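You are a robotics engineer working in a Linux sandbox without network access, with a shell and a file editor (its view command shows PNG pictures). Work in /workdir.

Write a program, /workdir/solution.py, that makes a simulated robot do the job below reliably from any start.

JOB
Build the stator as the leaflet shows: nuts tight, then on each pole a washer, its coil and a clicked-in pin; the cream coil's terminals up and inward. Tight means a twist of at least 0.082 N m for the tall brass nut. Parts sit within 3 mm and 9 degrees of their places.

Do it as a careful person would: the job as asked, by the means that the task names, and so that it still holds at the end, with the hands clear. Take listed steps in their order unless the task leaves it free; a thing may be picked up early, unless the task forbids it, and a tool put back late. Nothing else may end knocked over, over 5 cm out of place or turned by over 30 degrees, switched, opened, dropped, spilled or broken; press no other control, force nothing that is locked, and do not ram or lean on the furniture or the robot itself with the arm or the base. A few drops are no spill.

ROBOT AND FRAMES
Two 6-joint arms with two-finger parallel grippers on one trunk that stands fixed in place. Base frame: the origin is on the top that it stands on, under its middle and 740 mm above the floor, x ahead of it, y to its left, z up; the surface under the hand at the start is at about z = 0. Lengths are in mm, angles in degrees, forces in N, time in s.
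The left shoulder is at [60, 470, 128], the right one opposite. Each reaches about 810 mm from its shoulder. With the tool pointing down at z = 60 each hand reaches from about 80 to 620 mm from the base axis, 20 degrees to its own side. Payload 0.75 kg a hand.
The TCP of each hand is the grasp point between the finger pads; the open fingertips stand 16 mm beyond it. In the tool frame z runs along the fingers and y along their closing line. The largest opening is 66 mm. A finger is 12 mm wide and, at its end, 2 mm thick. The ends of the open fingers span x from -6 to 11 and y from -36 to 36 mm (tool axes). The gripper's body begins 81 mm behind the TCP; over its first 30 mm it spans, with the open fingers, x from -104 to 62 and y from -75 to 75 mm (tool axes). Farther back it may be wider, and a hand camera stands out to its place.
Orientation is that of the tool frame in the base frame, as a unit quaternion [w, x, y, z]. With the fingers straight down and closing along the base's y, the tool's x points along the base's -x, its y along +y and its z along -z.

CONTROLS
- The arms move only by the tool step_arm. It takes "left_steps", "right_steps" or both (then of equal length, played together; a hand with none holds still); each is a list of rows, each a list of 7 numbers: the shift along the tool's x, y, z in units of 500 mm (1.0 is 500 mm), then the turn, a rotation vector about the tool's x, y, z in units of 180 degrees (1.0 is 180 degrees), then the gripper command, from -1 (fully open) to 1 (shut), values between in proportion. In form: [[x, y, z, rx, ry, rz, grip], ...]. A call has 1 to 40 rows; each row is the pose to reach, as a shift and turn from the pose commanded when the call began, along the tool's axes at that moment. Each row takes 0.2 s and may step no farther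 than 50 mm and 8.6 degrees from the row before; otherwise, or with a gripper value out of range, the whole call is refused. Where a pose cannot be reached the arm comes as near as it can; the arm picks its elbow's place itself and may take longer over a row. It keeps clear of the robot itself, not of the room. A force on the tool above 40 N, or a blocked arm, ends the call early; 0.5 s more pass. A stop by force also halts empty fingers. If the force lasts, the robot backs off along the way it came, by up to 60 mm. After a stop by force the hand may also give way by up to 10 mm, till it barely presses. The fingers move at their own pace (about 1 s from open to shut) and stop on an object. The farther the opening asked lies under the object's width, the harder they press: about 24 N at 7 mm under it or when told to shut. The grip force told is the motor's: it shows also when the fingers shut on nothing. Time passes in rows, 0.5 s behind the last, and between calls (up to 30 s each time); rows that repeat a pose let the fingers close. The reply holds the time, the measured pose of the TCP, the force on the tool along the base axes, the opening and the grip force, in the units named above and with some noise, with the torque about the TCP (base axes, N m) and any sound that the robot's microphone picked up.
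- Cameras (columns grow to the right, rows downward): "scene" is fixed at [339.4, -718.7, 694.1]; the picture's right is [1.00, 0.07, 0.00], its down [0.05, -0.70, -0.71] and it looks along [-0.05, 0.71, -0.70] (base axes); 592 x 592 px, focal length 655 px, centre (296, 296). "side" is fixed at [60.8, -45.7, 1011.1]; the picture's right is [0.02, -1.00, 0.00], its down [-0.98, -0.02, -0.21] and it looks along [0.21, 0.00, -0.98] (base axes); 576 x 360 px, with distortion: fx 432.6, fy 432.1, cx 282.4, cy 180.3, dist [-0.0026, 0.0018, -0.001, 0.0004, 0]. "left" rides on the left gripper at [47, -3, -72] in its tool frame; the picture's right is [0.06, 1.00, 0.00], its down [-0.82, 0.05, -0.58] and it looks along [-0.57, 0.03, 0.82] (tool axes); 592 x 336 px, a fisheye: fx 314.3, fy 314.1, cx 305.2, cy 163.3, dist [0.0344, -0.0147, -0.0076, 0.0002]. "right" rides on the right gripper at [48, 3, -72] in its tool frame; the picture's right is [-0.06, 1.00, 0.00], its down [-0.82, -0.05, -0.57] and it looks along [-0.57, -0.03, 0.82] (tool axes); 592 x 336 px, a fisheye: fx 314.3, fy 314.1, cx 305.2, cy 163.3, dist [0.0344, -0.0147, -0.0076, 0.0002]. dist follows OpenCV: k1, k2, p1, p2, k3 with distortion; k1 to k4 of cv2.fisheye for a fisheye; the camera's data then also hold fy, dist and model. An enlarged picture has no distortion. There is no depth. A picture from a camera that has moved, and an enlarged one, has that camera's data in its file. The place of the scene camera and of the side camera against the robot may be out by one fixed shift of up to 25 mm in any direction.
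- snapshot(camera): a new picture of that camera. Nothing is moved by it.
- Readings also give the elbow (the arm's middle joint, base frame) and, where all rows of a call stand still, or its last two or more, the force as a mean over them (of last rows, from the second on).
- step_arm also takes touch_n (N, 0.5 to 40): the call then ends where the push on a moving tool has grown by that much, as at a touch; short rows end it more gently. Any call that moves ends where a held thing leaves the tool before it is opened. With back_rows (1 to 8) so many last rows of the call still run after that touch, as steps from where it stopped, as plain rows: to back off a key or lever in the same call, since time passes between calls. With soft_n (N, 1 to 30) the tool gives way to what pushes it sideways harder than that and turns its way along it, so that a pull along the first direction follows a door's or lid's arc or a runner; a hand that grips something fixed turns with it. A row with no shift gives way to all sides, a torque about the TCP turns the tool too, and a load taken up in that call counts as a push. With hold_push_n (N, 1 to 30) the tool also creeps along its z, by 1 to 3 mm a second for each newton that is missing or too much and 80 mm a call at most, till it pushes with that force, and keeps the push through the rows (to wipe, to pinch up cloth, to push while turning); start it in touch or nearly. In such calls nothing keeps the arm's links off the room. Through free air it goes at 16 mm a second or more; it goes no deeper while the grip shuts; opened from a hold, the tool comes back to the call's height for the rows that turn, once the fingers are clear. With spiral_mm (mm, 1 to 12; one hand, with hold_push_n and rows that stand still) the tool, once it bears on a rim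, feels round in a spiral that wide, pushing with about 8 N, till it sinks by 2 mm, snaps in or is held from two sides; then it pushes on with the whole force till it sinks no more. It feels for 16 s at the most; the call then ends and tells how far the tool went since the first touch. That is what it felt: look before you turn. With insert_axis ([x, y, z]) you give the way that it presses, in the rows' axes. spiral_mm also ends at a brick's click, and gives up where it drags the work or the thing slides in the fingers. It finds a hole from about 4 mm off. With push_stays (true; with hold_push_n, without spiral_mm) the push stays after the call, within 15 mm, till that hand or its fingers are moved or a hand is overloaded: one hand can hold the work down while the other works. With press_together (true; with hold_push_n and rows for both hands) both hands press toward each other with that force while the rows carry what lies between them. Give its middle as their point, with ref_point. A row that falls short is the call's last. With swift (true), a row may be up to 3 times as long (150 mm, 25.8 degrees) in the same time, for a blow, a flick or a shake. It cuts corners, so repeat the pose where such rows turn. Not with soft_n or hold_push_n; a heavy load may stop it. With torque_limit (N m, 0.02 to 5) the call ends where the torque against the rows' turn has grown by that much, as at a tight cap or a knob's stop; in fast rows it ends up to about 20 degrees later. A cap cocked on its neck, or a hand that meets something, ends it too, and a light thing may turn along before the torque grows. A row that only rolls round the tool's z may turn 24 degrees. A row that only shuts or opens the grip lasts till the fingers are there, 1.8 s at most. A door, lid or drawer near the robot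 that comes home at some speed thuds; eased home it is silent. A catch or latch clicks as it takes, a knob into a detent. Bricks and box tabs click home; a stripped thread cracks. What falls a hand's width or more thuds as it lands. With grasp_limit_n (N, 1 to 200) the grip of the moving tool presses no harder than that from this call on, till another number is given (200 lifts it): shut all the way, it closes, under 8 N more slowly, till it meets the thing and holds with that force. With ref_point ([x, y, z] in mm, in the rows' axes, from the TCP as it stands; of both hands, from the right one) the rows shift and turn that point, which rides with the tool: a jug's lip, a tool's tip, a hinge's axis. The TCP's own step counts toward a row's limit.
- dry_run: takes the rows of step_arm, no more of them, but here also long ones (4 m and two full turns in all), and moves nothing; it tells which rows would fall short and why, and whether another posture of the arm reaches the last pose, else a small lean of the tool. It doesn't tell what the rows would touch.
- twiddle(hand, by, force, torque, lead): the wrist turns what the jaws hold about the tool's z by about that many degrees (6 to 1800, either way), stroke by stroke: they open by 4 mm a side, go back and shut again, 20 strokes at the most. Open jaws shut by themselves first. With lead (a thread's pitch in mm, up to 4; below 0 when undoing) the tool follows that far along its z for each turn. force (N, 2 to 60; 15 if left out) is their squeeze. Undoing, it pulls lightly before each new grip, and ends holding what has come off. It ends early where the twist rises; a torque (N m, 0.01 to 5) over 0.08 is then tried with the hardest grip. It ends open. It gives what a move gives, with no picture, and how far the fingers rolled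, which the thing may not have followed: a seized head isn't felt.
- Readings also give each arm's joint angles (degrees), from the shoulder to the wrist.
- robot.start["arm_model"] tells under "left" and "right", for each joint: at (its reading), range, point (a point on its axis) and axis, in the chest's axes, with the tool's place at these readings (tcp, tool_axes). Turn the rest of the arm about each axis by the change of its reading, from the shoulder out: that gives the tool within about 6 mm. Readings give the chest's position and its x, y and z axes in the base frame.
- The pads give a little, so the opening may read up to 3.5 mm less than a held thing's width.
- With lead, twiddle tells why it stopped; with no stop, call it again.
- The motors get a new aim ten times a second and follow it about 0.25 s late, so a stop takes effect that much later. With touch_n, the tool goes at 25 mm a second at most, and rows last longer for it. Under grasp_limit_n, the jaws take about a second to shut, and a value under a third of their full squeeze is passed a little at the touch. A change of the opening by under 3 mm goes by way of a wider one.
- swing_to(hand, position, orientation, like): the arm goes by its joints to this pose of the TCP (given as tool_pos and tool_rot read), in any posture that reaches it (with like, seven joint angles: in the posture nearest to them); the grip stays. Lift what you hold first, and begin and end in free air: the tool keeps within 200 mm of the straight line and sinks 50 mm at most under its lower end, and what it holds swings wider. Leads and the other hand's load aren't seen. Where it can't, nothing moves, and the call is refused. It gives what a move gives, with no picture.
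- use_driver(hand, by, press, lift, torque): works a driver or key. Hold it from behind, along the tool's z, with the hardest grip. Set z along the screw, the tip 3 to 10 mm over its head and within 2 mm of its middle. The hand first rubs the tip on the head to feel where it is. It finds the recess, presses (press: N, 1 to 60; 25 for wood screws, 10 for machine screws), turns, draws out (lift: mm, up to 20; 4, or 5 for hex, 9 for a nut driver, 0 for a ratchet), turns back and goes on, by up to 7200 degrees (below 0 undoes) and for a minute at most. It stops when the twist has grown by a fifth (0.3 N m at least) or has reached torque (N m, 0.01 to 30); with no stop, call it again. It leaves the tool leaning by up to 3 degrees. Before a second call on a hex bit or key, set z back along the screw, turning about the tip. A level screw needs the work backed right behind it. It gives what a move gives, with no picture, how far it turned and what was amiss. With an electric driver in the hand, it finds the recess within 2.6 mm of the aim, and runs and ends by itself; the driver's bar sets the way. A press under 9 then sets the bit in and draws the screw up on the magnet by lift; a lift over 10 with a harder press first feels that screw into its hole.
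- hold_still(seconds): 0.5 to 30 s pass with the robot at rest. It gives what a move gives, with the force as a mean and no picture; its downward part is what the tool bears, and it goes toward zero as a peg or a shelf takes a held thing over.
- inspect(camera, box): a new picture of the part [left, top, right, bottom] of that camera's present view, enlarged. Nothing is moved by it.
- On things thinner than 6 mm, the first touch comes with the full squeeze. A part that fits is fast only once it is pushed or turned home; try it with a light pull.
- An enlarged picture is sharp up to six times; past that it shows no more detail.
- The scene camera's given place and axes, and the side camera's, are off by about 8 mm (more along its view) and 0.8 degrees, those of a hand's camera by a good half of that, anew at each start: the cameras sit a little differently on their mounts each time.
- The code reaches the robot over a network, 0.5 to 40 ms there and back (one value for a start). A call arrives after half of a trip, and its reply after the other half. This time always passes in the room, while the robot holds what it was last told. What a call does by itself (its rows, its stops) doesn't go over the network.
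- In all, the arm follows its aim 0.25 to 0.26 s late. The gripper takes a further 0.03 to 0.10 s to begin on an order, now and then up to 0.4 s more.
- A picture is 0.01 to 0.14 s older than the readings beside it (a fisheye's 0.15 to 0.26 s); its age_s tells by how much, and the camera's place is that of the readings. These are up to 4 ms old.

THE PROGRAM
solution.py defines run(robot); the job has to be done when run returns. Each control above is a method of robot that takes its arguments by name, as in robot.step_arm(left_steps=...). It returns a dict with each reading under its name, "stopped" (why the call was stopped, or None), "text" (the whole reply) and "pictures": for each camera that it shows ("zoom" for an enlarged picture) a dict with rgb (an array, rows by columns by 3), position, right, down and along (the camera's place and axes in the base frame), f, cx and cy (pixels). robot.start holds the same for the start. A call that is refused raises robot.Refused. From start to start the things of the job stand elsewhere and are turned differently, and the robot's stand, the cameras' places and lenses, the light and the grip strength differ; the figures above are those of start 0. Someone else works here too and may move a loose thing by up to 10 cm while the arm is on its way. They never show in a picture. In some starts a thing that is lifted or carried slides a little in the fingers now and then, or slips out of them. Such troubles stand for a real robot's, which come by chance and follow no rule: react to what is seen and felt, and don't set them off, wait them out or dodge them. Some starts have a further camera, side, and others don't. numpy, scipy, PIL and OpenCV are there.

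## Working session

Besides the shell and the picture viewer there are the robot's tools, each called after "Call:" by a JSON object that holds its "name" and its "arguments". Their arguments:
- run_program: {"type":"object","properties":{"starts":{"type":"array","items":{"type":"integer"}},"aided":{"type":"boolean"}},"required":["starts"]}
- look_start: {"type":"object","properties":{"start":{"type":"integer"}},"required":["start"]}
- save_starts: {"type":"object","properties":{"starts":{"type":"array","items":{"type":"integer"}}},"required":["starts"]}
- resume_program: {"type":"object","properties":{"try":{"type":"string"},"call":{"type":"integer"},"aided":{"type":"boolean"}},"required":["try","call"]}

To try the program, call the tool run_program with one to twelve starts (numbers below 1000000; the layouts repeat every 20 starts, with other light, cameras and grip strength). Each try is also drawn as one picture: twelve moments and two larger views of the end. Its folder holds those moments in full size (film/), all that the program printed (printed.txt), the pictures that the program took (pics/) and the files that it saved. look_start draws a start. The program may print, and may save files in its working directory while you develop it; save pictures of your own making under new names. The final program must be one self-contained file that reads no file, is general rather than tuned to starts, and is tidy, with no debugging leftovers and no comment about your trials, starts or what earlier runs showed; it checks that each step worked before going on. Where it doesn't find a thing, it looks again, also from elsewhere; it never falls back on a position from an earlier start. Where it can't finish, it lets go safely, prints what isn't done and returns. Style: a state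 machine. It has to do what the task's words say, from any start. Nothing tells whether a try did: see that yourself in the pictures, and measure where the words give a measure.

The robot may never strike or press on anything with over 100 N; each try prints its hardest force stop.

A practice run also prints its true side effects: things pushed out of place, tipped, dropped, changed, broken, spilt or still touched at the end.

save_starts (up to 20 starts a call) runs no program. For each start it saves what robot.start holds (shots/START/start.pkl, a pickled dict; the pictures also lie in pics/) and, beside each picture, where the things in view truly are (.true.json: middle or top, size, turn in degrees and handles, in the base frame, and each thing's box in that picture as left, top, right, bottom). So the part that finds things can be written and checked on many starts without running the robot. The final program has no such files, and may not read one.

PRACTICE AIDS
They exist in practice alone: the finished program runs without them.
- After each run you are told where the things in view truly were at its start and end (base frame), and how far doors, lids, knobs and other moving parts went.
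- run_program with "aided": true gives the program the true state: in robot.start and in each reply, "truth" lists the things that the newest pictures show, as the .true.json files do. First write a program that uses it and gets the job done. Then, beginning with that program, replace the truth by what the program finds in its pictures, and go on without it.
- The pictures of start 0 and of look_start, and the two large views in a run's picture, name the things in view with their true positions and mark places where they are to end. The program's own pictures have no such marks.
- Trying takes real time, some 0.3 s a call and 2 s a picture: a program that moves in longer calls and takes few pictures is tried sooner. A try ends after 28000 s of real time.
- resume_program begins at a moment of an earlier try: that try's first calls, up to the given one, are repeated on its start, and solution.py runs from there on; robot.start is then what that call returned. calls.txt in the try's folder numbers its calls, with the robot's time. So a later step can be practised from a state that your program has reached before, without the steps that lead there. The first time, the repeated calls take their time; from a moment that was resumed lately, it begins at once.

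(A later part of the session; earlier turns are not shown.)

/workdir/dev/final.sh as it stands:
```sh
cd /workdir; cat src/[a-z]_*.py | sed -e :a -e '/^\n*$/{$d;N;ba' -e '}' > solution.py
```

```bash
cd /workdir && sed -n 1,330p src/m_job.py
```

```text
# ---------------------------------------------------------------------------------------------
# The job, as a state machine. Each state is a method that returns the next state.
# ---------------------------------------------------------------------------------------------

SIGHTINGS, MOST_TRIES, MOST_TROUBLES, MOST_SQUEEZE = 5, 14, 25, 4
NUT_PITCH, NUT_TIGHT, WRIST_FRICTION = 0.8, 0.082, 0.03  # mm a turn; N m; N m that a reading has in excess
CLICK_DEPTH = 2.4  # mm short of home within which a pin can have clicked
TWIST_PROOFS = [(1.25, 1), (1.0, 3), (0.85, 7)]  # a share of NUT_TIGHT, and in how many grasps it must be felt
ENTRY_OFFSETS = [(0, 0), (0, 0), (0, -0.7), (0, 0.7), (0.8, 0), (-0.8, 0)]  # mm across the way in, try by try


class State(enum.Enum):
    CALIBRATE = "calibrate"
    SURVEY = "survey"
    PLAN = "plan"
    SEARCH = "search"
    FETCH = "fetch"
    GRIP = "grip"
    LIFT = "lift"
    SET_DOWN = "set_down"
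    BRING = "bring"
    ENTER = "enter"
    PUSH = "push"
    SCREW = "screw"
    TIGHTEN = "tighten"
    RELEASE = "release"
    CHECK = "check"
    RECOVER = "recover"
    FINISH = "finish"


class Job:
    def __init__(self, robot):
        self.arms = [Arm(robot, side) for side in ("right", "left")]
        self.bench, self.steps = Bench(self.arms), leaflet_steps()
        self.arm, self.task, self.troubles, self.reason = None, None, 0, ""
        self.missing, self.put_off, self.squeeze = None, set(), 0

    # Moves and looks that several states use.

    def go(self, q):
        """Takes the working arm, with what it holds, to these readings."""
        held = self.task.held if self.task else None
        part, load = (None, None) if held is None else (self.task.part, carry(held, self.task.part.kind.corners))
        travel(self.arm, q, self.bench.blocks(part), self.bench.clutter, load)

    def go_above(self, tool):
        self.go(self.arm.solve(shift(z=HOVER) @ tool)[0])

    def move(self, tool, pace=8.0):
        self.arm.line(tool, pace)
        self.arm.confirm()

    def rise(self, height=HOVER):
        self.move(shift(z=height) @ self.arm.pose())

    def park(self):
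        self.go(self.arm.solve(shift(280, self.arm.links.shoulder[1], 270) @ turn(y=180))[0])

    def call_up(self, arm):
        """Only one arm works at a time; the other waits over its own shoulder's side."""
        if self.arm not in (None, arm):
            self.park()
        self.arm, arm.opening = arm, OPEN

    def overlook(self, point, distance, unlike=(), slant=0.0, aside=29.0, any_arm=False):
        """Points the camera at a place, at about this slant and from another direction than those given."""
        if any_arm:
            self.call_up(min(self.arms, key=lambda arm: norm(arm.links.shoulder - point) - 120 * (arm is self.arm)))
        q, rays = viewpoints(self.arm, point, distance, self.bench.blocks(), aside)
        if not len(q):
            return None
        slants = np.maximum(np.arccos(rays[:, 2]) / RAD, 15)
        cost = np.abs(slants - slant) / 6 + effort(self.arm, q)
        cost += sum(lack(norm(rays - ray), 0.55, 0.15) for ray in unlike)
        self.go(q[cost.argmin()])
        return rays[cost.argmin()]

    def wide_view(self):
        arm = self.arm
        rays = arm.lens.rays(arm.lens.centre + lattice((-145, 145), (-165, 125)))
        return arm.look(carry(arm.pose() @ arm.mount, 400 * rays))

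    def spots(self):
        """Places whose pictures cover the bench, in the order of a round trip of each arm."""
        return [np.array([x, self.bench.fixture[1, 3] + y, 0.0])
                for y, way in ((290, 1), (80, -1), (-340, 1), (-130, -1)) for x in (120, 310, 500)[::way]]

    def seat_in(self, view, seat, others=()):
        """A seat's pose by the core or fixture in this picture, which is free of the arm's own errors.
        Where the picture shows too little of them, a wider one from the same place helps."""
        bench = self.bench
        shape, pose = (FIXTURE, bench.fixture) if seat.kind in (CORE, PICKUP) else (CORE.shape, bench.core.pose)
        point, place = bench.seat_pose(seat)[:3, 3], inv(pose) @ bench.seat_pose(seat)
        blockers = [pair for pair in bench.blockers(point, self.task.part, 120) if pair[0] is not shape] + list(others)

        def fit_in(picture, guess, doubt):
            return locate(picture, shape, [guess], resting(guess, point, doubt, (0.4, 0.4, 0.8)), 0, blockers)

        close = fit_in(view, pose, 1.0)
        if close.quality < SURE + 0.15 or close.count < 80:
            picture = self.arm.look(point[None], 60)
            wide = max((fit_in(picture, pose, doubt) for doubt in (1.0, 2.5)), key=lambda fit: fit.quality)
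            pose = wide.pose if wide.quality > SURE and wide.count > 80 else pose
            close = fit_in(view, pose, 0.4)
        return (close.pose if close.quality > SURE and close.count > 25 else pose) @ place

    def find_load(self, view):
        """Measures how the part lies in the fingers; tells whether it was seen there.
        To count as slid or swung, it must suit the picture clearly better that way."""
        task, tool, shape = self.task, self.arm.pose(), self.task.part.kind.shape
        pose, about = tool @ task.held, inv(task.held) @ shift(*PAD)
        blockers = self.bench.blockers(pose[:3, 3], task.part)
        near, far = spread((1, 0.5, 1), (1.5, 4, 1.5), about), spread((2, 0.6, 2), (3, 7, 3), about)
        down = -tool[2, :3] * [1, 0, 1]
        slid = [tool @ shift(*down * depth) @ task.held for depth in (0, 3, 6, 9, 12)]
        swung = [tool @ shift(*PAD) @ turn(y=angle) @ shift(x, 0, z) @ shift(*-PAD) @ task.held
                 for angle, x, z in lattice(range(-60, 61, 15), (-4, 0, 4), (-1, 4))]
        fit = nearest = locate(view, shape, [pose], near, 0, blockers, boldness=0.05)
        for guesses, cov, reach, extra in (([pose], near, 0, 0.0), (slid, far, 0, 0.1), (swung, far, 2, 0.1)):
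            other = locate(view, shape, guesses, cov, reach, blockers, tries=6)
            other.quality *= min(1.2 * other.count / max(nearest.count, 1), 1)
            fit = other if other.quality > max(fit.quality + 0.05, SURE + extra) else fit
            if fit.quality > SURE + 0.15:
                break
        if fit.quality > SURE:
            task.held = inv(tool) @ fit.pose
            self.arm.balance = task.held[:3, 3]
        return fit.quality > SURE

    def load_view(self, *points):
        task = self.task
        return self.arm.look(np.vstack([carry(self.arm.pose() @ task.held, task.part.kind.corners), *points]), 16)

    def holding(self):
        return self.task is not None and self.task.held is not None and self.arm.width > 0.25 * self.task.hold.width

    def gripping(self):
        """Whether the jaws stand at the width of the chosen hold."""
        return -2.8 < self.arm.width - self.task.hold.width < 2

    def depth(self):
        """How far the held part is from home."""
        task = self.task
        way = task.part.kind.way
        return (carry(inv(task.target) @ self.arm.pose() @ task.held, way.tip) - way.tip) @ way.out

    def on_way(self):
        """Whether the held part is in line with its seat, and not beside it."""
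        task, way = self.task, self.task.part.kind.way
        tip = carry(self.arm.pose() @ task.held, way.tip)
        return norm(tip - carry(way.at(task.target, self.depth()), way.tip)) < 4.5

    def started(self):
        """Whether the held part is far enough on its way to stay there."""
        way = self.task.part.kind.way
        return self.task.target is not None and self.depth() < way.entry - way.engaged and self.on_way()

    def clicked(self):
        """Whether the task's part is a pin that has been heard to click in."""
        part = self.task.part
        return part.kind is PIN and (part.snug or self.arm.clicks > self.task.clicks)

    def tool_at(self, depth):
        return self.task.part.kind.way.at(self.task.target, depth) @ inv(self.task.held)

    def shortage(self, kind):
        """How many parts of a kind are needed and not known."""
        return (sum(seat.kind is kind for step in self.steps for seat in step)
                - sum(part.kind is kind for part in self.bench.parts))

    def lose(self, part, fell_by=None):
        """Forgets a part that is not where it was thought to be; it may have fallen on the way to a point."""
        self.bench.parts.remove(part)
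        if part.seat:
            part.seat.part, part.seat.done = None, False
        ends = np.array([part.pose[:3, 3] if fell_by is None else fell_by, part.pose[:3, 3]])
        self.task, self.missing = None, (part.kind, np.linspace(*ends, int(norm(ends[1] - ends[0]) / 130 + 1.5)))
        return State.SEARCH

    def doubt(self, part):
        """No grip reaches a part: it is looked at anew, and the fingers may then come closer to its neighbours.
        If that is of no use, it may be some other thing, and the search goes on elsewhere."""
        if self.squeeze == MOST_SQUEEZE:
            self.bench.false_finds.append((part.kind, carry(part.pose, part.kind.middle)))
        self.squeeze, self.troubles = min(self.squeeze + 1, MOST_SQUEEZE), self.troubles + 1
        if self.troubles >= MOST_TROUBLES:
            return self.give_up(f"no grip reaches the {part.kind.name}")
        return self.lose(part)

    def confirm_find(self, part, worth):
        """Takes a sighting as a part if an enlarged picture bears it out, or if it was plain enough already."""
        pose = self.bench.examine(self.arm.look(carry(part.pose, part.kind.corners), 20), part)
        found = worth > SURE + 0.2 if pose is None else self.bench.is_new(part.kind, pose)
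        if found:
            self.bench.add(part if pose is None else Part(part.kind, pose))
        return found

    def accept(self, seat, yaw=0.0):
        """Takes a seat as done. The core has some play on its studs, so its own yaw is kept."""
        seat.done, seat.part.pose = True, self.bench.seat_pose(seat) @ turn(z=yaw)
        if seat.kind is CORE:
            self.bench.core = seat.part
        self.squeeze = 0
        for arm in self.arms:
            arm.tried.clear()

    def give_up(self, reason):
        self.reason = reason
        return State.FINISH

    def note_trouble(self, trouble):
        self.troubles += 1
        self.arm.lose_step()
        return State.RECOVER if self.troubles < MOST_TROUBLES else self.give_up(str(trouble))

    # The states.

    def calibrate(self):
        """Each hand camera sees the fixture from several sides; that finds it and tells the joints' errors."""
        calibration = Calibration(self.arms)
        self.call_up(self.arms[1])
        for arm in self.arms:
            self.call_up(arm)
            tried, seen = [], 0
            while seen < SIGHTINGS:
                if len(tried) == 3 * SIGHTINGS:
                    return self.give_up("the fixture was not found")
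                if not calibration.sightings:
                    calibration.guess(320 - 90 * (len(tried) // 5), (-40, -190, 110, -300, 220)[len(tried) % 5])
                point = calibration.fixture()[:3, 3] + 30 * UP
                distance = 220 if seen else 280 if calibration.sightings else 340
                q, rays = viewpoints(arm, point, distance, self.bench.blocks(), 19)
                cost = lack(rays[:, 2], 0.72, 0.01) + 8 * effort(arm, q) * bool(seen)
                if tried:
                    novelty = np.min([norm((q - other)[:, 3:] * [1.5, 1.5, 0.6]) for other in tried], 0)
                    cost -= novelty * (1 if seen else 0.2)
                if not seen:
                    cost += 100 * arm.pose(q)[:, 2, 2] + np.abs(q[:, 5] + 90) / 3
                tried.append(q[cost.argmin()] if len(q) else arm.q)
                self.go(tried[-1])
                seen += calibration.sight(arm, arm.look(point[None], 100 if seen else 170))
        self.bench.fixture = calibration.fixture()
        return State.SURVEY

    def survey(self):
        """Covers the bench with pictures, fills their gaps, and finds the parts in them."""
        bench, views = self.bench, []
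        for k, spot in enumerate(self.spots()):
            self.call_up(self.arms[k < 6])
            if self.overlook(spot, 350) is not None:
                views.append(self.wide_view())
        bench.find_leaflet(views)
        for _ in range(4):
            spot = bench.blind_spot(views)
            if spot is not None and self.overlook(spot, 300, any_arm=True) is not None:
                views.append(self.wide_view())
        bench.find_racks(views)
        for kind in KINDS:
            bench.discover(kind, views, self.shortage(kind))
        bench.clutter = 36.0
        return State.PLAN

    def plan(self):
        """Picks the next grasp within the first step of the leaflet that is not done."""
        self.task = None
        seats = next(filter(None, ([seat for seat in step if not seat.done] for step in self.steps)), None)
        if seats is None:
            return State.FINISH
        kind = seats[0].kind
        for other in KINDS:
            if self.shortage(other) and (other is kind or other not in self.put_off):
                self.missing = other, [self.bench.hints.get(other, self.bench.fixture[:3, 3])]
                return State.SEARCH
        planner, started = Planner(self.bench, kind), [seat for seat in seats if seat.part]
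        parts = [part for part in self.bench.parts if part.kind is kind and part.seat is None]
        if started:
            self.task = planner.finish(started[0])
            will_do = kind is WASHER or kind is PIN and started[0].part.snug  # a washer's coil pushes it on
            if will_do and (self.task is None or started[0].tries > 4):
                self.accept(started[0])
                return State.PLAN
            if self.task is None:
                return self.give_up(f"no grip reaches the {kind.name} on its seat")
        else:
            self.task, part = planner.bring(parts, seats, self.squeeze)
            if self.task is None:
                return self.doubt(part)
        self.task.seat.tries += 1
        if self.task.seat.tries > MOST_TRIES:
            return self.give_up(f"the {kind.name} did not go home")
        return State.FETCH

    def search(self):
        """Looks for a missing part: round its last places from several sides, then over the whole bench,
        and closely at anything that might be it. A part that is not found is sought again when it is needed."""
        (kind, places), bench = self.missing, self.bench
        hints = [place * [1, 1, 0] for place in places]
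        spots = sorted(self.spots(), key=lambda spot: norm(spot - hints[0]))
        queue = [(place, distance, slant) for distance, slant in ((300, 0), (240, 30), (240, 30)) for place in hints]
        queue += [(spot, 330, slant) for slant in (0, 30) for spot in spots]
        seen = {}
        while queue:
            spot, distance, slant = queue.pop(0)
            rays = seen.setdefault(tuple(spot), [])
            ray = self.overlook(spot, distance, rays, slant, any_arm=True)
            if ray is not None:
                rays.append(ray)
                worth, pose = bench.likeliest(kind, bench.sightings(kind, [self.wide_view()], 26))
                if worth and self.confirm_find(Part(kind, pose), worth):
                    return State.PLAN
                if worth and norm(hints - pose[:3, 3] * [1, 1, 0]).min() > 30 and len(hints) < 10:
                    hints.append(pose[:3, 3] * [1, 1, 0])
                    queue.insert(0, (hints[-1], 200, 30))
        if kind in self.put_off:
            return self.give_up(f"no {kind.name} was found that the fingers can take")
        self.put_off.add(kind)
        bench.false_finds.clear()
        return State.PLAN

    def fetch(self):
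        """Goes to the part and looks at it from just above; it may have been moved."""
        task, bench = self.task, self.bench
        part, kind, arm = task.part, task.part.kind, task.arm
        self.call_up(arm)
        self.go_above(part.pose @ task.grip)
        view = arm.look(carry(part.pose, kind.corners), 22 if part.seat else 20)
        if part.seat:
            if not self.find_on_seat(view):
                return State.CHECK
```

```bash
cd /workdir && sed -n 330,613p src/m_job.py
```

```text
                return State.CHECK
            return State.PLAN if task.seat.done else State.GRIP
        pose = bench.examine(view, part)
        if pose is None:
            bench.false_finds.append((kind, carry(part.pose, kind.middle)))
            return self.lose(part)
        moved, part.pose = gap(part.pose, pose), pose
        widths, least = np.array([task.hold.width]), -0.5 - self.squeeze
        cost = loose_cost(arm, pose, task.grip[None], widths, bench.blocks(part), least=least)
        return State.GRIP if norm(moved[:3]) < 14 and norm(moved[3:]) < 35 and cost[0] < np.inf else State.PLAN

    def reach_for(self, goal):
        """Brings the fingers round the part, opened as far as the room there allows."""
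        task, arm, part = self.task, self.arm, self.task.part
        width, blocks = task.hold.width, self.bench.blocks(part)
        rooms = {margin: finger_room(goal[None], np.array([width]), margin, blocks)[0]
                 for margin in (PICK_MARGIN, 7, 4)}
        arm.fingers(width + max(rooms, key=lambda margin: min(rooms[margin], 1.5) + margin / 5))
        if norm(gap(shift(z=HOVER) @ goal, arm.pose())) > 5:
            self.move(shift(z=HOVER - 8) @ goal)
        if arm.opening < width + 6 or part.kind is PIN and not part.seat:
            self.move(shift(z=12) @ goal)
            arm.settle(shift(z=12) @ goal, PAD, (1.3, 1.3, 2, 2, 2, 2))
        self.move(goal)

    def grip(self):
        """Shuts the fingers on the part and checks by their opening that it is between them."""
        task, arm, part = self.task, self.arm, self.task.part
        goal, on_stud = part.pose @ task.grip, part.seat and part.kind is NUT
        slack = np.array((0.45, 0.45, 0.8, 1, 1, 2) if on_stud else (0.8, 0.7, 0.8, 1.5, 1.5, 1.5))
        self.reach_for(goal)
        arm.settle(goal, PAD, slack, goal[:3, :3])
        arm.confirm()
        arm.tried.append(arm.q)
        if norm(carry(arm.pose(), PAD) - carry(goal, PAD)) > 3:
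            raise Stuck(f"the fingers did not get round the {part.kind.name}")
        if task.hold.scrapes and not part.seat:
            arm.inch(shift(z=-1.5) @ goal, PAD, (2, 2, 0.4, 3, 3, 3), force=-2 * UP, rows=2)
        else:
            arm.relax()
            arm.settle(goal, PAD, 1.7 * slack, goal[:3, :3], rounds=5)
        off = gap(goal, arm.pose()) * [1, 0, 1, 0, 1, 0]
        arm.fingers(0)
        if not self.gripping():
            arm.fingers(task.hold.width + PICK_MARGIN)
            self.rise()
            return State.PLAN
        task.held = inv(task.grip @ nudge(off))
        if part.seat:
            return {"screw": State.SCREW, "tighten": State.TIGHTEN}.get(task.hold.use, State.PUSH)
        return State.LIFT

    def lift(self):
        """Lifts the part; a heavy one that swings in the fingers is put back and gripped anew."""
        task, arm, kind = self.task, self.arm, self.task.part.kind
        goal, taken = task.part.pose @ task.grip, task.held
        arm.weight, arm.balance = kind.weight, taken[:3, 3]
        self.move(shift(z=HOVER) @ goal, 6)
        if kind.weight and self.holding():
            if not self.find_load(self.load_view()) or norm(gap(taken, task.held)[3:]) > 8:
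                self.move(shift(z=1) @ goal, 6)
                self.let_go()
                return State.PLAN
        return State.BRING if task.spot is None else State.SET_DOWN

    def set_down(self):
        """Leaves the part on the table, to take it again with another grip or the other arm."""
        task, arm = self.task, self.arm
        self.go_above(task.spot @ inv(task.held))
        self.find_load(self.load_view())
        self.move(shift(z=4) @ task.spot @ inv(task.held))
        arm.settle(shift(z=2) @ task.spot @ inv(task.held), PAD, (3, 3, 1, 2, 2, 2))
        arm.inch(shift(z=-1) @ task.spot @ inv(task.held), PAD, (3, 3, 0.5, 2, 2, 2), rows=2)
        task.part.pose, task.part.set_downs = task.spot, task.part.set_downs + 1
        self.let_go()
        return State.PLAN

    def bring(self):
        """Brings the part above its seat and makes sure that, as it lies in the fingers, it can go in."""
        task, kind, planner = self.task, self.task.part.kind, Planner(self.bench, self.task.part.kind)
        seats = [seat for step in self.steps for seat in step if seat.kind is kind and seat.part is None]
        sound = task.misses < 2 * len(ENTRY_OFFSETS)
        for _ in range(2):
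            sound = sound and planner.reseat(task, seats)
            task.target = self.bench.seat_pose(task.seat)
            if sound and norm(gap(self.arm.pose(), shift(z=HOVER) @ self.tool_at(kind.way.entry + STAND_OFF))) > 15:
                self.go_above(self.tool_at(kind.way.entry + STAND_OFF))
                sound = self.find_load(self.load_view()) or self.gripping()
            if not self.holding():
                raise Stuck(f"the {kind.name} slipped out")
        if sound:
            return State.ENTER
        self.arm.tried.append(self.arm.q)
        task.spot = planner.put_aside(task)
        return State.SET_DOWN if task.spot is not None else self.give_up(f"the {kind.name} cannot be put anywhere")

    def enter(self):
        """Lines the part up by a picture of both it and its seat, and starts it on."""
        task, arm, kind = self.task, self.arm, self.task.part.kind
        way, before = kind.way, task.held
        self.move(self.tool_at(way.entry + STAND_OFF))
        view = self.load_view(carry(task.target, kind.corners))
        self.find_load(view)
        if np.abs(gap(before, task.held)).max() > 4:
            self.rise()
            task.misses += 1
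            return State.BRING
        across, up = ENTRY_OFFSETS[task.misses % len(ENTRY_OFFSETS)]
        offset = across * np.array([0, 1, 0]) + up * np.cross(way.out, [0, 1, 0])
        task.target = self.seat_in(view, task.seat, [(kind.shape, arm.pose() @ task.held)]) @ shift(*offset)
        tip, axes = carry(task.held, way.tip), task.target[:3, :3]
        arm.settle(self.tool_at(way.entry + 2.5), tip, way.aim, axes)
        arm.confirm()
        arm.inch(self.tool_at(way.entry - 5), tip, np.maximum(way.aim, (0, 0, 0, 3, 3, 1)), axes, rows=3)
        if self.depth() > way.entry - 2.3 and way.feels:
            arm.feel(-axes @ way.out)
        if self.on_way() and (self.depth() < way.entry - 2.3 or not way.feels):
            self.slide_on(way.entry - way.engaged - 3)
        if self.started():
            return State.PUSH
        self.move(shift(*(axes @ way.out) * (way.entry + STAND_OFF - self.depth())) @ arm.pose(), 4)
        self.rise()
        task.misses += 1
        return State.BRING

    def slide_on(self, goal):
        """Moves the part along its way in short stretches, as long as it follows."""
        while self.depth() > goal + 1.5:
            before = self.depth()
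            aim = max(goal, before - 10)
            self.move(self.tool_at(aim), 4)
            if aim == goal or self.depth() > before - 4:
                break

    def push(self):
        """Takes a started part home, or as near as the fingers allow.
        A pin is pressed till it clicks, and once more with the shut fingertips, which cannot lift it again."""
        task, arm, part = self.task, self.arm, self.task.part
        way = part.kind.way
        self.slide_on(task.stop + 0.5 if task.stop > 2 else way.entry - 6 if part.kind is NUT else -1.5)
        if task.stop <= 2 and (self.depth() < 5 or part.kind is PIN):
            axes = task.target[:3, :3]
            for force in np.linspace(0, way.push, int(np.ceil(way.push / 4)) + 1)[1:]:
                if self.clicked() and (force > 12 or self.depth() < 0.3 and not part.snug):
                    break
                arm.inch(self.tool_at(self.depth() - 1.5), carry(task.held, way.tip), (0.6, 0.6, 0.6, 3, 3, 3), axes,
                         force=-force * axes @ way.out, rows=2)
            if self.clicked():
                part.snug, part.fast = True, task.hold.use == "push"
        return State.RELEASE

    def screw(self):
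        """Runs the nut down in strokes of five flats, until it bears."""
        task, arm = self.task, self.arm
        sign, axis, height, turned = arm.links.sign, task.target[:2, 3], arm.pose()[2, 3], 0.0
        for _ in range(12):
            before = arm.q[5]
            task.part.snug = not arm.roll(145 - sign * arm.order[5], torque_limit=0.06)
            turned += sign * (arm.q[5] - before)
            if task.part.snug or not self.gripping():
                break
            arm.fingers(19)
            arm.roll(-300)
            goal = arm.pose()
            goal[:3, 3] = *(axis - 12 * goal[:2, 2]), height - min(turned / 360 * NUT_PITCH, 5)
            arm.inch(goal, np.array([0, 0, 12.0]), (1, 1, 1, 2, 2, 9))
            arm.fingers(0)
            arm.confirm()
        return State.RELEASE

    def tighten(self):
        """Turns on in small steps till the twist is well over its mark, or the nut pries the jaws open."""
        arm, nut = self.arm, self.task.part
        width, readings, twist = arm.width, [0.0], 0.0
        while twist < 1.5 * NUT_TIGHT and abs(arm.width - width) < 0.6 and len(readings) < 14 and arm.roll(2.5, 2):
            readings.append(arm.twist() - WRIST_FRICTION)
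            twist = max(twist, np.mean(readings[-2:]))
        arm.roll(-5, 2)
        nut.twists.append(twist)
        nut.snug = twist > 0.5 * NUT_TIGHT
        nut.fast = any(sum(other > share * NUT_TIGHT for other in nut.twists) >= times for share, times in TWIST_PROOFS)
        return State.RELEASE

    def let_go(self):
        arm = self.arm
        arm.weight = 0.0
        arm.relax()
        arm.fingers(self.task.hold.width + RELEASE_MARGIN)
        self.task.held = None
        self.rise()

    def release(self):
        task = self.task
        task.part.pose = task.part.kind.way.at(self.bench.seat_pose(task.seat), max(self.depth(), 0))
        task.part.seat, task.seat.part = task.seat, task.part
        self.let_go()
        self.arm.fingers(OPEN)
        return State.CHECK

    def find_on_seat(self, view):
        """Finds the task's part somewhere along its way in; tells whether it is there."""
        task, bench = self.task, self.bench
        part, kind, way = task.part, task.part.kind, task.part.kind.way
        seat = self.seat_in(view, task.seat, [(kind.shape, part.pose)])
        hang = shift(z=-0.9 * way.out[0])
        guesses = [way.at(seat, depth) @ hang @ turn(z=yaw) for depth in np.arange(0, way.entry, 2)
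                   for yaw in {NUT: (0, 15, 30, 45), WASHER: (0, -14, 14)}.get(kind, [0])]
        cov = spread(0.6 + way.out, (2, 7, 4) if kind is WASHER else (3, 3, 6 if kind is NUT else 2))
        fit = locate(view, kind.shape, guesses, cov, 1.0, bench.blockers(seat[:3, 3], part), tries=6)
        off = inv(seat) @ fit.pose
        depth = off[:3, 3] @ way.out
        if fit.quality <= SURE or norm(off[:3, 3] - depth * way.out) > 3.5:
            return False
        task.target, part.pose = seat, kind.nearest_twin(fit.pose, part.pose)
        tilt = np.arccos(min(way.out @ off[:3, :3] @ way.out, 1)) / RAD
        part.snug &= depth < (CLICK_DEPTH if kind is PIN else way.home)
        part.fast |= kind is PIN and depth < 0.8 and task.seat.tries > 3
        if part.fast and depth < way.home and tilt < 6.5:
            self.accept(task.seat, heading(off[:, 0]) if kind is CORE else 0.0)
        return True

    def check(self):
        """Sees where the part has come to rest, from other sides too if need be."""
        task, bench = self.task, self.bench
        part, seat = task.part, bench.seat_pose(task.seat)
        rays = [unit((self.arm.pose() @ self.arm.mount)[:3, 3] - seat[:3, 3])]
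        corners = np.vstack([carry(pose, part.kind.corners) for pose in (seat, part.pose)])
        while not self.find_on_seat(self.arm.look(corners, 22)):
            ray = self.overlook(seat[:3, 3], 170, rays, aside=22) if len(rays) < 3 else None
            if ray is None:
                return self.lose(part)
            rays.append(ray)
        return State.PLAN

    def recover(self):
        """After a move that was stopped or refused: goes on with the part if it is still held."""
        task, arm = self.task, self.arm
        arm.tried += [arm.q] * 2
        if self.bench.fixture is None or not self.bench.parts:
            self.rise()
            return State.CALIBRATE if self.bench.fixture is None else State.SURVEY
        if self.holding():
            if self.started():
                return State.RELEASE
            self.rise(20)
            task.misses += 1
            return State.BRING if task.spot is None else State.SET_DOWN
        place, dropped = carry(arm.pose(), PAD), task is not None and task.held is not None
        arm.weight = 0.0
        if dropped:
            task.held = None
        if place[2] < 90:
            arm.fingers(max(arm.opening, task.hold.width + RELEASE_MARGIN) if task else arm.opening)
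            self.rise()
        if dropped and task.part.seat:
            return State.CHECK
        return self.lose(task.part, place) if dropped else State.PLAN

    def finish(self):
        """Lets go of anything still held, takes the hand away and tells what is left undone."""
        if self.holding():
            self.task.spot = Planner(self.bench, self.task.part.kind).put_aside(self.task)
            self.set_down() if self.task.spot is not None else self.let_go()
        self.task, self.arm.opening = None, OPEN
        self.park()

    def report(self):
        left = [seat.kind.name for step in self.steps for seat in step if not seat.done]
        print(f"Not done: {', '.join(left)} ({self.reason})." if left else "The stator is built.")


def run(robot):
    job, state = Job(robot), State.CALIBRATE
    troubles = (Stuck, robot.Refused, np.linalg.LinAlgError, cv2.error)
    while state is not State.FINISH:
        try:
            state = getattr(job, state.value)()
        except troubles as trouble:
            state = job.note_trouble(trouble)
    try:
        job.finish()
    except troubles as trouble:
        print(f"The hand could not be taken away: {trouble}.")
    job.report()
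```

```bash
cd /workdir && for f in t6 t7 t9 t10; do echo "== $f"; cat dev/$f.py; done; cat dev/ed.py; ls -la dev/t6.py dev/t7.py dev/t9.py dev/t10.py dev/o1.txt dev/o2.txt; tail -20 dev/o1.txt
```

```text
== t6
exec(open('/workdir/dev/lib5.py').read())
runs=sorted(os.path.basename(d) for p in('047','043') for d in glob.glob(f'runs/{p}_start*'))
for run in runs[int(sys.argv[1])::2]:
    B,V=state(run);T=truth(run);t0=time.time()
    S=B.sightings(PICKUP,V,150);w,p=B.likeliest(PICKUP,S)
    f=max([f.quality*pickup_shading(v,f.pose) for f,v in S if norm(f.pose[:2,3]-T[:2])>25],default=0)
    print(run[1:3],run[9:],'%.0fs n%d w%.2f d%.0f false%.2f;'%(time.time()-t0,len(S),w,norm(p[:2,3]-T[:2]),f),flush=True,end=' ')
== t7
exec(open('/workdir/dev/lib5.py').read())
import re
ims=[]
if sys.argv[1]=='0':
  for d in sorted(glob.glob('runs/039_start*')+glob.glob('runs/041_start*')+['runs/046_start43']):
    L=open(d+'/log.txt').read()
    for m in re.finditer(r'#(\d+) t\d+ cpu\d+ FETCH pickup.*\n   examine v(\d+)',L):
        j=ck(d+'/c%04d_fetch.ck'%int(m[1]));v=load(d+'/v%04d'%int(m[2]));B=j.bench
        p=B.examine(v,j.task.part)
        print(d[6:8],d[14:],None if p is None else '%.2f'%pickup_shading(v,p),end='; ',flush=True)
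        if p is None or pickup_shading(v,p)<1: ims.append(draw(v,[(PICKUP.shape,j.task.part.pose if p is None else p)]))
  mont(ims,'dev/m.jpg',4,400)
else:
  for run,n0 in(('047_start79',1266),('047_start90',1143)):
    B,V=state(run);P=pics(run);arm=B.arms[0]
    for n in sorted(P):
        if n<n0 and not 73<n<110 or n>82 and n<110 and run.endswith('79'): continue
        v=getview(P[n],nearest_arm(P[n],B.arms))
        if abs(v.f[0]-546)<1:
            w,p=B.likeliest(PICKUP,B.sightings(PICKUP,[v],26));print(n,'w%.2f'%w,'' if w<.55 else p[:3,3],end='; ',flush=True)
        else:
            ray=v.pose[:3,:3]@v.rays(v.size/2);at=v.pose[:3,3]+ray*(13.5-v.pose[2,3])/ray[2]
            p=B.examine(v,Part(PICKUP,shift(at[0],at[1],0)));print(n,'close',None if p is None else p[:3,3],end='; ',flush=True)
== t9
exec(open('/workdir/dev/lib5.py').read())
import re
for d in sorted(glob.glob('runs/048_start*'))[int(sys.argv[1])::2]:
    L=open(d+'/log.txt').read();out=[];fal=[]
    T=np.array({'79':[(239,-115),(239,-130)],'90':[(230,-136),(242,-130)],'68':[(129,-144),(331,-266),(328,-252)],'34':[(448,-164),(455,-146)]}[d[-2:]])
    B=ck(d+'/'+os.path.basename(sorted(glob.glob(d+'/c*_search.ck'))[0])).bench;B.parts=[p for p in B.parts if p.kind is not PICKUP]
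    for m in list(re.finditer(r'likeliest pickup \d+ [\d.]+ \[(.*)\]\n   examine v(\d+) q([\d.]+)|FETCH pickup \w+ \((.*?)\).*\n   examine v(\d+) q([\d.]+)',L)):
        xy=np.array(m[1].split()[:2] if m[1] else m[4].split(','),float);no=int(m[2] or m[5]);q=float(m[3] or m[6]);true=norm(T-xy).min()<22
        if true and len(out)>=11 or not true and (q<.6 or q>.8 and not m[1] or len(fal)>=8): continue
        v=load(d+'/v%04d'%no);ray=unit(np.r_[xy,6.5]-v.pose[:3,3])
        if true:
            f=B.identify(v,PICKUP,ray,20);p=B.examine(v,Part(PICKUP,f.pose));out.append('%d:%.2f*%.2f%s'%(no,f.quality,pickup_shading(v,f.pose),'!' if p is None else ''))
        else:
            p=B.examine(v,Part(PICKUP,shift(*xy)));fal.append('%d%s'%(no,'' if p is None else ' ACCEPTED %s'%p[:3,3]))
    print(d,' '.join(out),'| false:',' '.join(fal),flush=True)
== t10
exec(open('/workdir/dev/lib5.py').read())
import re
for d in sorted(glob.glob('runs/048_start*'))[int(sys.argv[1])::2]:
    L=open(d+'/log.txt').read();out=[]
    B=ck(sorted(glob.glob(d+'/c*_search.ck'))[0]).bench;B.parts=[p for p in B.parts if p.kind is not PICKUP]
    for m in list(re.finditer(r'likeliest pickup (\d+) ([\d.]+)',L)):
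        if float(m[2])>0.45 and len(out)<14:
            w,p=B.likeliest(PICKUP,B.sightings(PICKUP,[load(d+'/v%04d'%int(m[1]))],26));out.append('%s:%s>%.2f%s'%(m[1],m[2],w,'(%.0f,%.0f)'%tuple(p[:2,3]) if w else ''))
    print(d,' '.join(out),flush=True)
import sys
def rep(f,a,b,n=1):
    p='/workdir/src/'+f.removesuffix('.py')+'.py' if '/' not in f else '/workdir/'+f;s=open(p).read()
    assert s.count(a)>=1,('not found',f,a[:80])
    assert n!=1 or s.count(a)==1,('many',f,a[:80])
    open(p,'w').write(s.replace(a,b))
def between(f,a,b,new):
    p='/workdir/src/'+f.removesuffix('.py')+'.py' if '/' not in f else '/workdir/'+f;s=open(p).read()
    i=s.index(a);j=s.index(b,i+len(a)) if b else len(s)
    open(p,'w').write(s[:i]+new+s[j:])
-rw-r--r-- 1 agent agent  786 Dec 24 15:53 dev/o1.txt
-rw-r--r-- 1 agent agent  591 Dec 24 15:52 dev/o2.txt
-rw-r--r-- 1 agent agent  592 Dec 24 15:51 dev/t10.py
-rw-r--r-- 1 agent agent  511 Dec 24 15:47 dev/t6.py
-rw-r--r-- 1 agent agent 1325 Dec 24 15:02 dev/t7.py
-rw-r--r-- 1 agent agent 1308 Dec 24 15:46 dev/t9.py
runs/048_start34 71:0.77>0.77(171,-184) 92:0.75>0.75(448,-164) 95:0.65>0.65(449,-163) 98:0.61>0.61(449,-163) 101:0.62>0.62(449,-164) 104:0.61>0.61(448,-164) 107:0.62>0.62(449,-164) 124:0.62>0.62(484,-153) 135:0.46>0.59(436,-509) 144:0.50>0.50(330,-528) 207:0.46>0.59(444,-164) 219:0.77>0.72(445,-162) 271:0.75>0.75(239,-164) 350:0.54>0.58(239,-44)
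runs/048_start79 65:0.70>0.70(240,-115) 70:0.79>0.79(240,-116) 162:0.68>0.00 223:0.46>0.48(360,175) 360:0.56>0.00
43 21 2s n4 w0.89 d3 false0.00; 43 24 2s n6 w0.92 d6 false0.54; 43 26 1s n1 w0.90 d6 false0.00; 43 31 11s n37 w0.86 d2 false0.32; 47 72 1s n2 w0.76 d2 false0.07; 47 74 1s n4 w0.75 d5 false0.22; 47 76 1s n2 w0.87 d4 false0.00; 47 78 1s n3 w0.79 d3 false0.00; 47 80 15s n49 w0.86 d4 false0.39; 47 84 2s n8 w0.81 d7 false0.35; 
```

```bash
cd /workdir && sh dev/final.sh && awk 'length>120' src/*.py; python -m py_compile solution.py && python -m pyflakes solution.py 2>/dev/null; wc -l solution.py; grep -n "open(\|pickle\|truth\|import " solution.py; cp solution.py dev/final_049.py; rm -rf src_049; cp -r src src_049; diff dev/final_047.py solution.py | head -150
```

```text
2441 solution.py
8:import copy
9:import enum
10:import itertools
12:import cv2
13:import numpy as np
14:from scipy.optimize import linear_sum_assignment
15:from scipy.spatial.transform import Rotation
1253c1253
<               [EYE, shift(z=6.5) @ turn(y=90)], [0], ((-180, 180), (0, 0.4), (0, 0.62)), turns=2)
---
>               [EYE, shift(z=6.5) @ turn(y=90)], [0, 1], ((-180, 180), (0, 0.4), (0, 0.78)), turns=2)
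1281a1282,1283
> CREDIBLE = {PICKUP: 0.63}  # shadows and other dark things may reach a higher share than SURE
> THICKNESS = {WASHER: 0, PICKUP: 5}  # mm that a patch of a kind's tint is wide at least, if not 2
1284a1287,1290
> PICKUP_BODY = np.vstack([lattice((-4, 0, 4), (-6, -2, 2, 6), [27]), lattice((-6.45, 6.45), (-6, 6), range(8, 24, 5)),
>                          lattice((-4, 4), (-8.95, 8.95), range(8, 24, 5))])
> PICKUP_FOOT = np.array([(*point, 3) for y in (-14, 14) for point in circle(3.7, 0, y, 12)])
> PICKUP_TRIM = np.vstack([lattice((-6.6, 6.6), range(-12, 13, 6), [1.5]), lattice((-6.6, 6.6), (-1, 1), (18.7, 20.7))])
1316,1317c1322
<     if kind is not WASHER:
<         mask = cv2.morphologyEx(mask, cv2.MORPH_OPEN, np.ones((int(2 * scale) + 1,) * 2, np.uint8))
---
>     mask = cv2.morphologyEx(mask, cv2.MORPH_OPEN, np.ones((int(THICKNESS.get(kind, 2) * scale) + 1,) * 2, np.uint8))
1327a1333,1351
> def colours_at(view, shape, pose, points, margin=0.4):
>     """The picture's colours at those points of a shape's frame that it shows."""
>     pixels = view.pixels(carry(pose, points[~shape.hides(carry(inv(pose), view.pose[:3, 3]), points, margin)]))
>     columns, rows = np.round(pixels[view.shows(pixels)]).astype(int).T
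>     return view.rgb[rows, columns].astype(float)
> 
> 
> def pickup_shading(view, pose):
>     """Up to 1, as a pickup at this pose has a body darker than the table round it and than its own metal:
>     the top of its foot if it stands, else that foot's rim and the stud on its side."""
>     ring = carry(inv(pose), np.pad(circle(32, *carry(pose, PICKUP.middle)[:2]), ((0, 0), (0, 1))))
>     body, metal, table = (colours_at(view, PICKUP.shape, pose, points) + 1
>                           for points in (PICKUP_BODY, PICKUP_FOOT if pose[2, 2] > 0.7 else PICKUP_TRIM, ring))
>     if min(len(body) / 2, len(metal), len(table)) < 4:
>         return 0.0
>     contrast = np.min([np.median(table, 0), np.median(metal, 0)] / np.percentile(body, 70, 0))
>     return np.clip((contrast - 1) / 0.25, 0, 1)
> 
> 
1329a1354,1355
>     if kind is PICKUP:
>         return pickup_shading(view, pose)
1347,1352c1373,1375
<     points = FLANGES[~kind.shape.hides(carry(inv(pose), view.pose[:3, 3]), FLANGES, 0.7)]
<     pixels, light = view.pixels(carry(pose, points)), view.rgb.max(2)
<     columns, rows = np.round(pixels[view.shows(pixels)]).astype(int).T
<     red, _, blue = view.rgb[rows, columns].T.astype(float)
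<     dark, brown = light[rows, columns] < 0.92 * np.median(light), blue < 0.75 * red - 4
<     return dark.sum() > 0.7 * len(rows) and brown.sum() < 0.35 * len(rows)
---
>     colours = colours_at(view, kind.shape, pose, FLANGES, 0.7)
>     dark, brown = colours.max(1) < 0.92 * np.median(view.rgb.max(2)), colours[:, 2] < 0.75 * colours[:, 0] - 4
>     return dark.sum() > 0.7 * len(colours) and brown.sum() < 0.35 * len(colours)
1461c1484,1485
<             around = cv2.medianBlur(np.uint8(np.clip(np.abs(tones[..., 2]) * 100, 20, 255)), int(25 * scale) * 2 + 1)
---
>             light = np.uint8(np.clip(np.abs(tones[..., 2]) * 100, 20, 255))
>             around = cv2.medianBlur(light, min(int(25 * scale), 100) * 2 + 1)
1550a1575,1576
>                     if kind is PICKUP:
>                         break
1553a1580
>         """Whether there is room for a part at this pose, and it has not twice been sought there in vain."""
1555a1583
>         taken |= kind is PICKUP and carry(pose, kind.corners)[:, 2].min() < min(self.grounds(point)) - 3
1568c1596
<         sightings = self.sightings(kind, views, 10 * wanted + 16)
---
>         sightings = self.sightings(kind, views, 150 if kind is PICKUP else 10 * wanted + 16)
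1571c1599
<             if worth > SURE:
---
>             if worth > CREDIBLE.get(kind, SURE):
1595a1624,1625
>         if kind is PICKUP and (fit.count < 260 or fit.quality * pickup_shading(view, fit.pose) < CREDIBLE[kind]):
>             return None
1978a2009,2018
>     def doubt(self, part):
>         """No grip reaches a part: it is looked at anew, and the fingers may then come closer to its neighbours.
>         If that is of no use, it may be some other thing, and the search goes on elsewhere."""
>         if self.squeeze == MOST_SQUEEZE:
>             self.bench.false_finds.append((part.kind, carry(part.pose, part.kind.middle)))
>         self.squeeze, self.troubles = min(self.squeeze + 1, MOST_SQUEEZE), self.troubles + 1
>         if self.troubles >= MOST_TROUBLES:
>             return self.give_up(f"no grip reaches the {part.kind.name}")
>         return self.lose(part)
> 
2076,2079c2116
<                 self.squeeze += 1
<                 if self.squeeze > MOST_SQUEEZE:
<                     return self.give_up(f"no grip reaches the {kind.name}")
<                 return self.lose(part)
---
>                 return self.doubt(part)
2107c2144
<             return self.give_up(f"a {kind.name} was not found")
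---
>             return self.give_up(f"no {kind.name} was found that the fingers can take")
2108a2146
>         bench.false_finds.clear()
```

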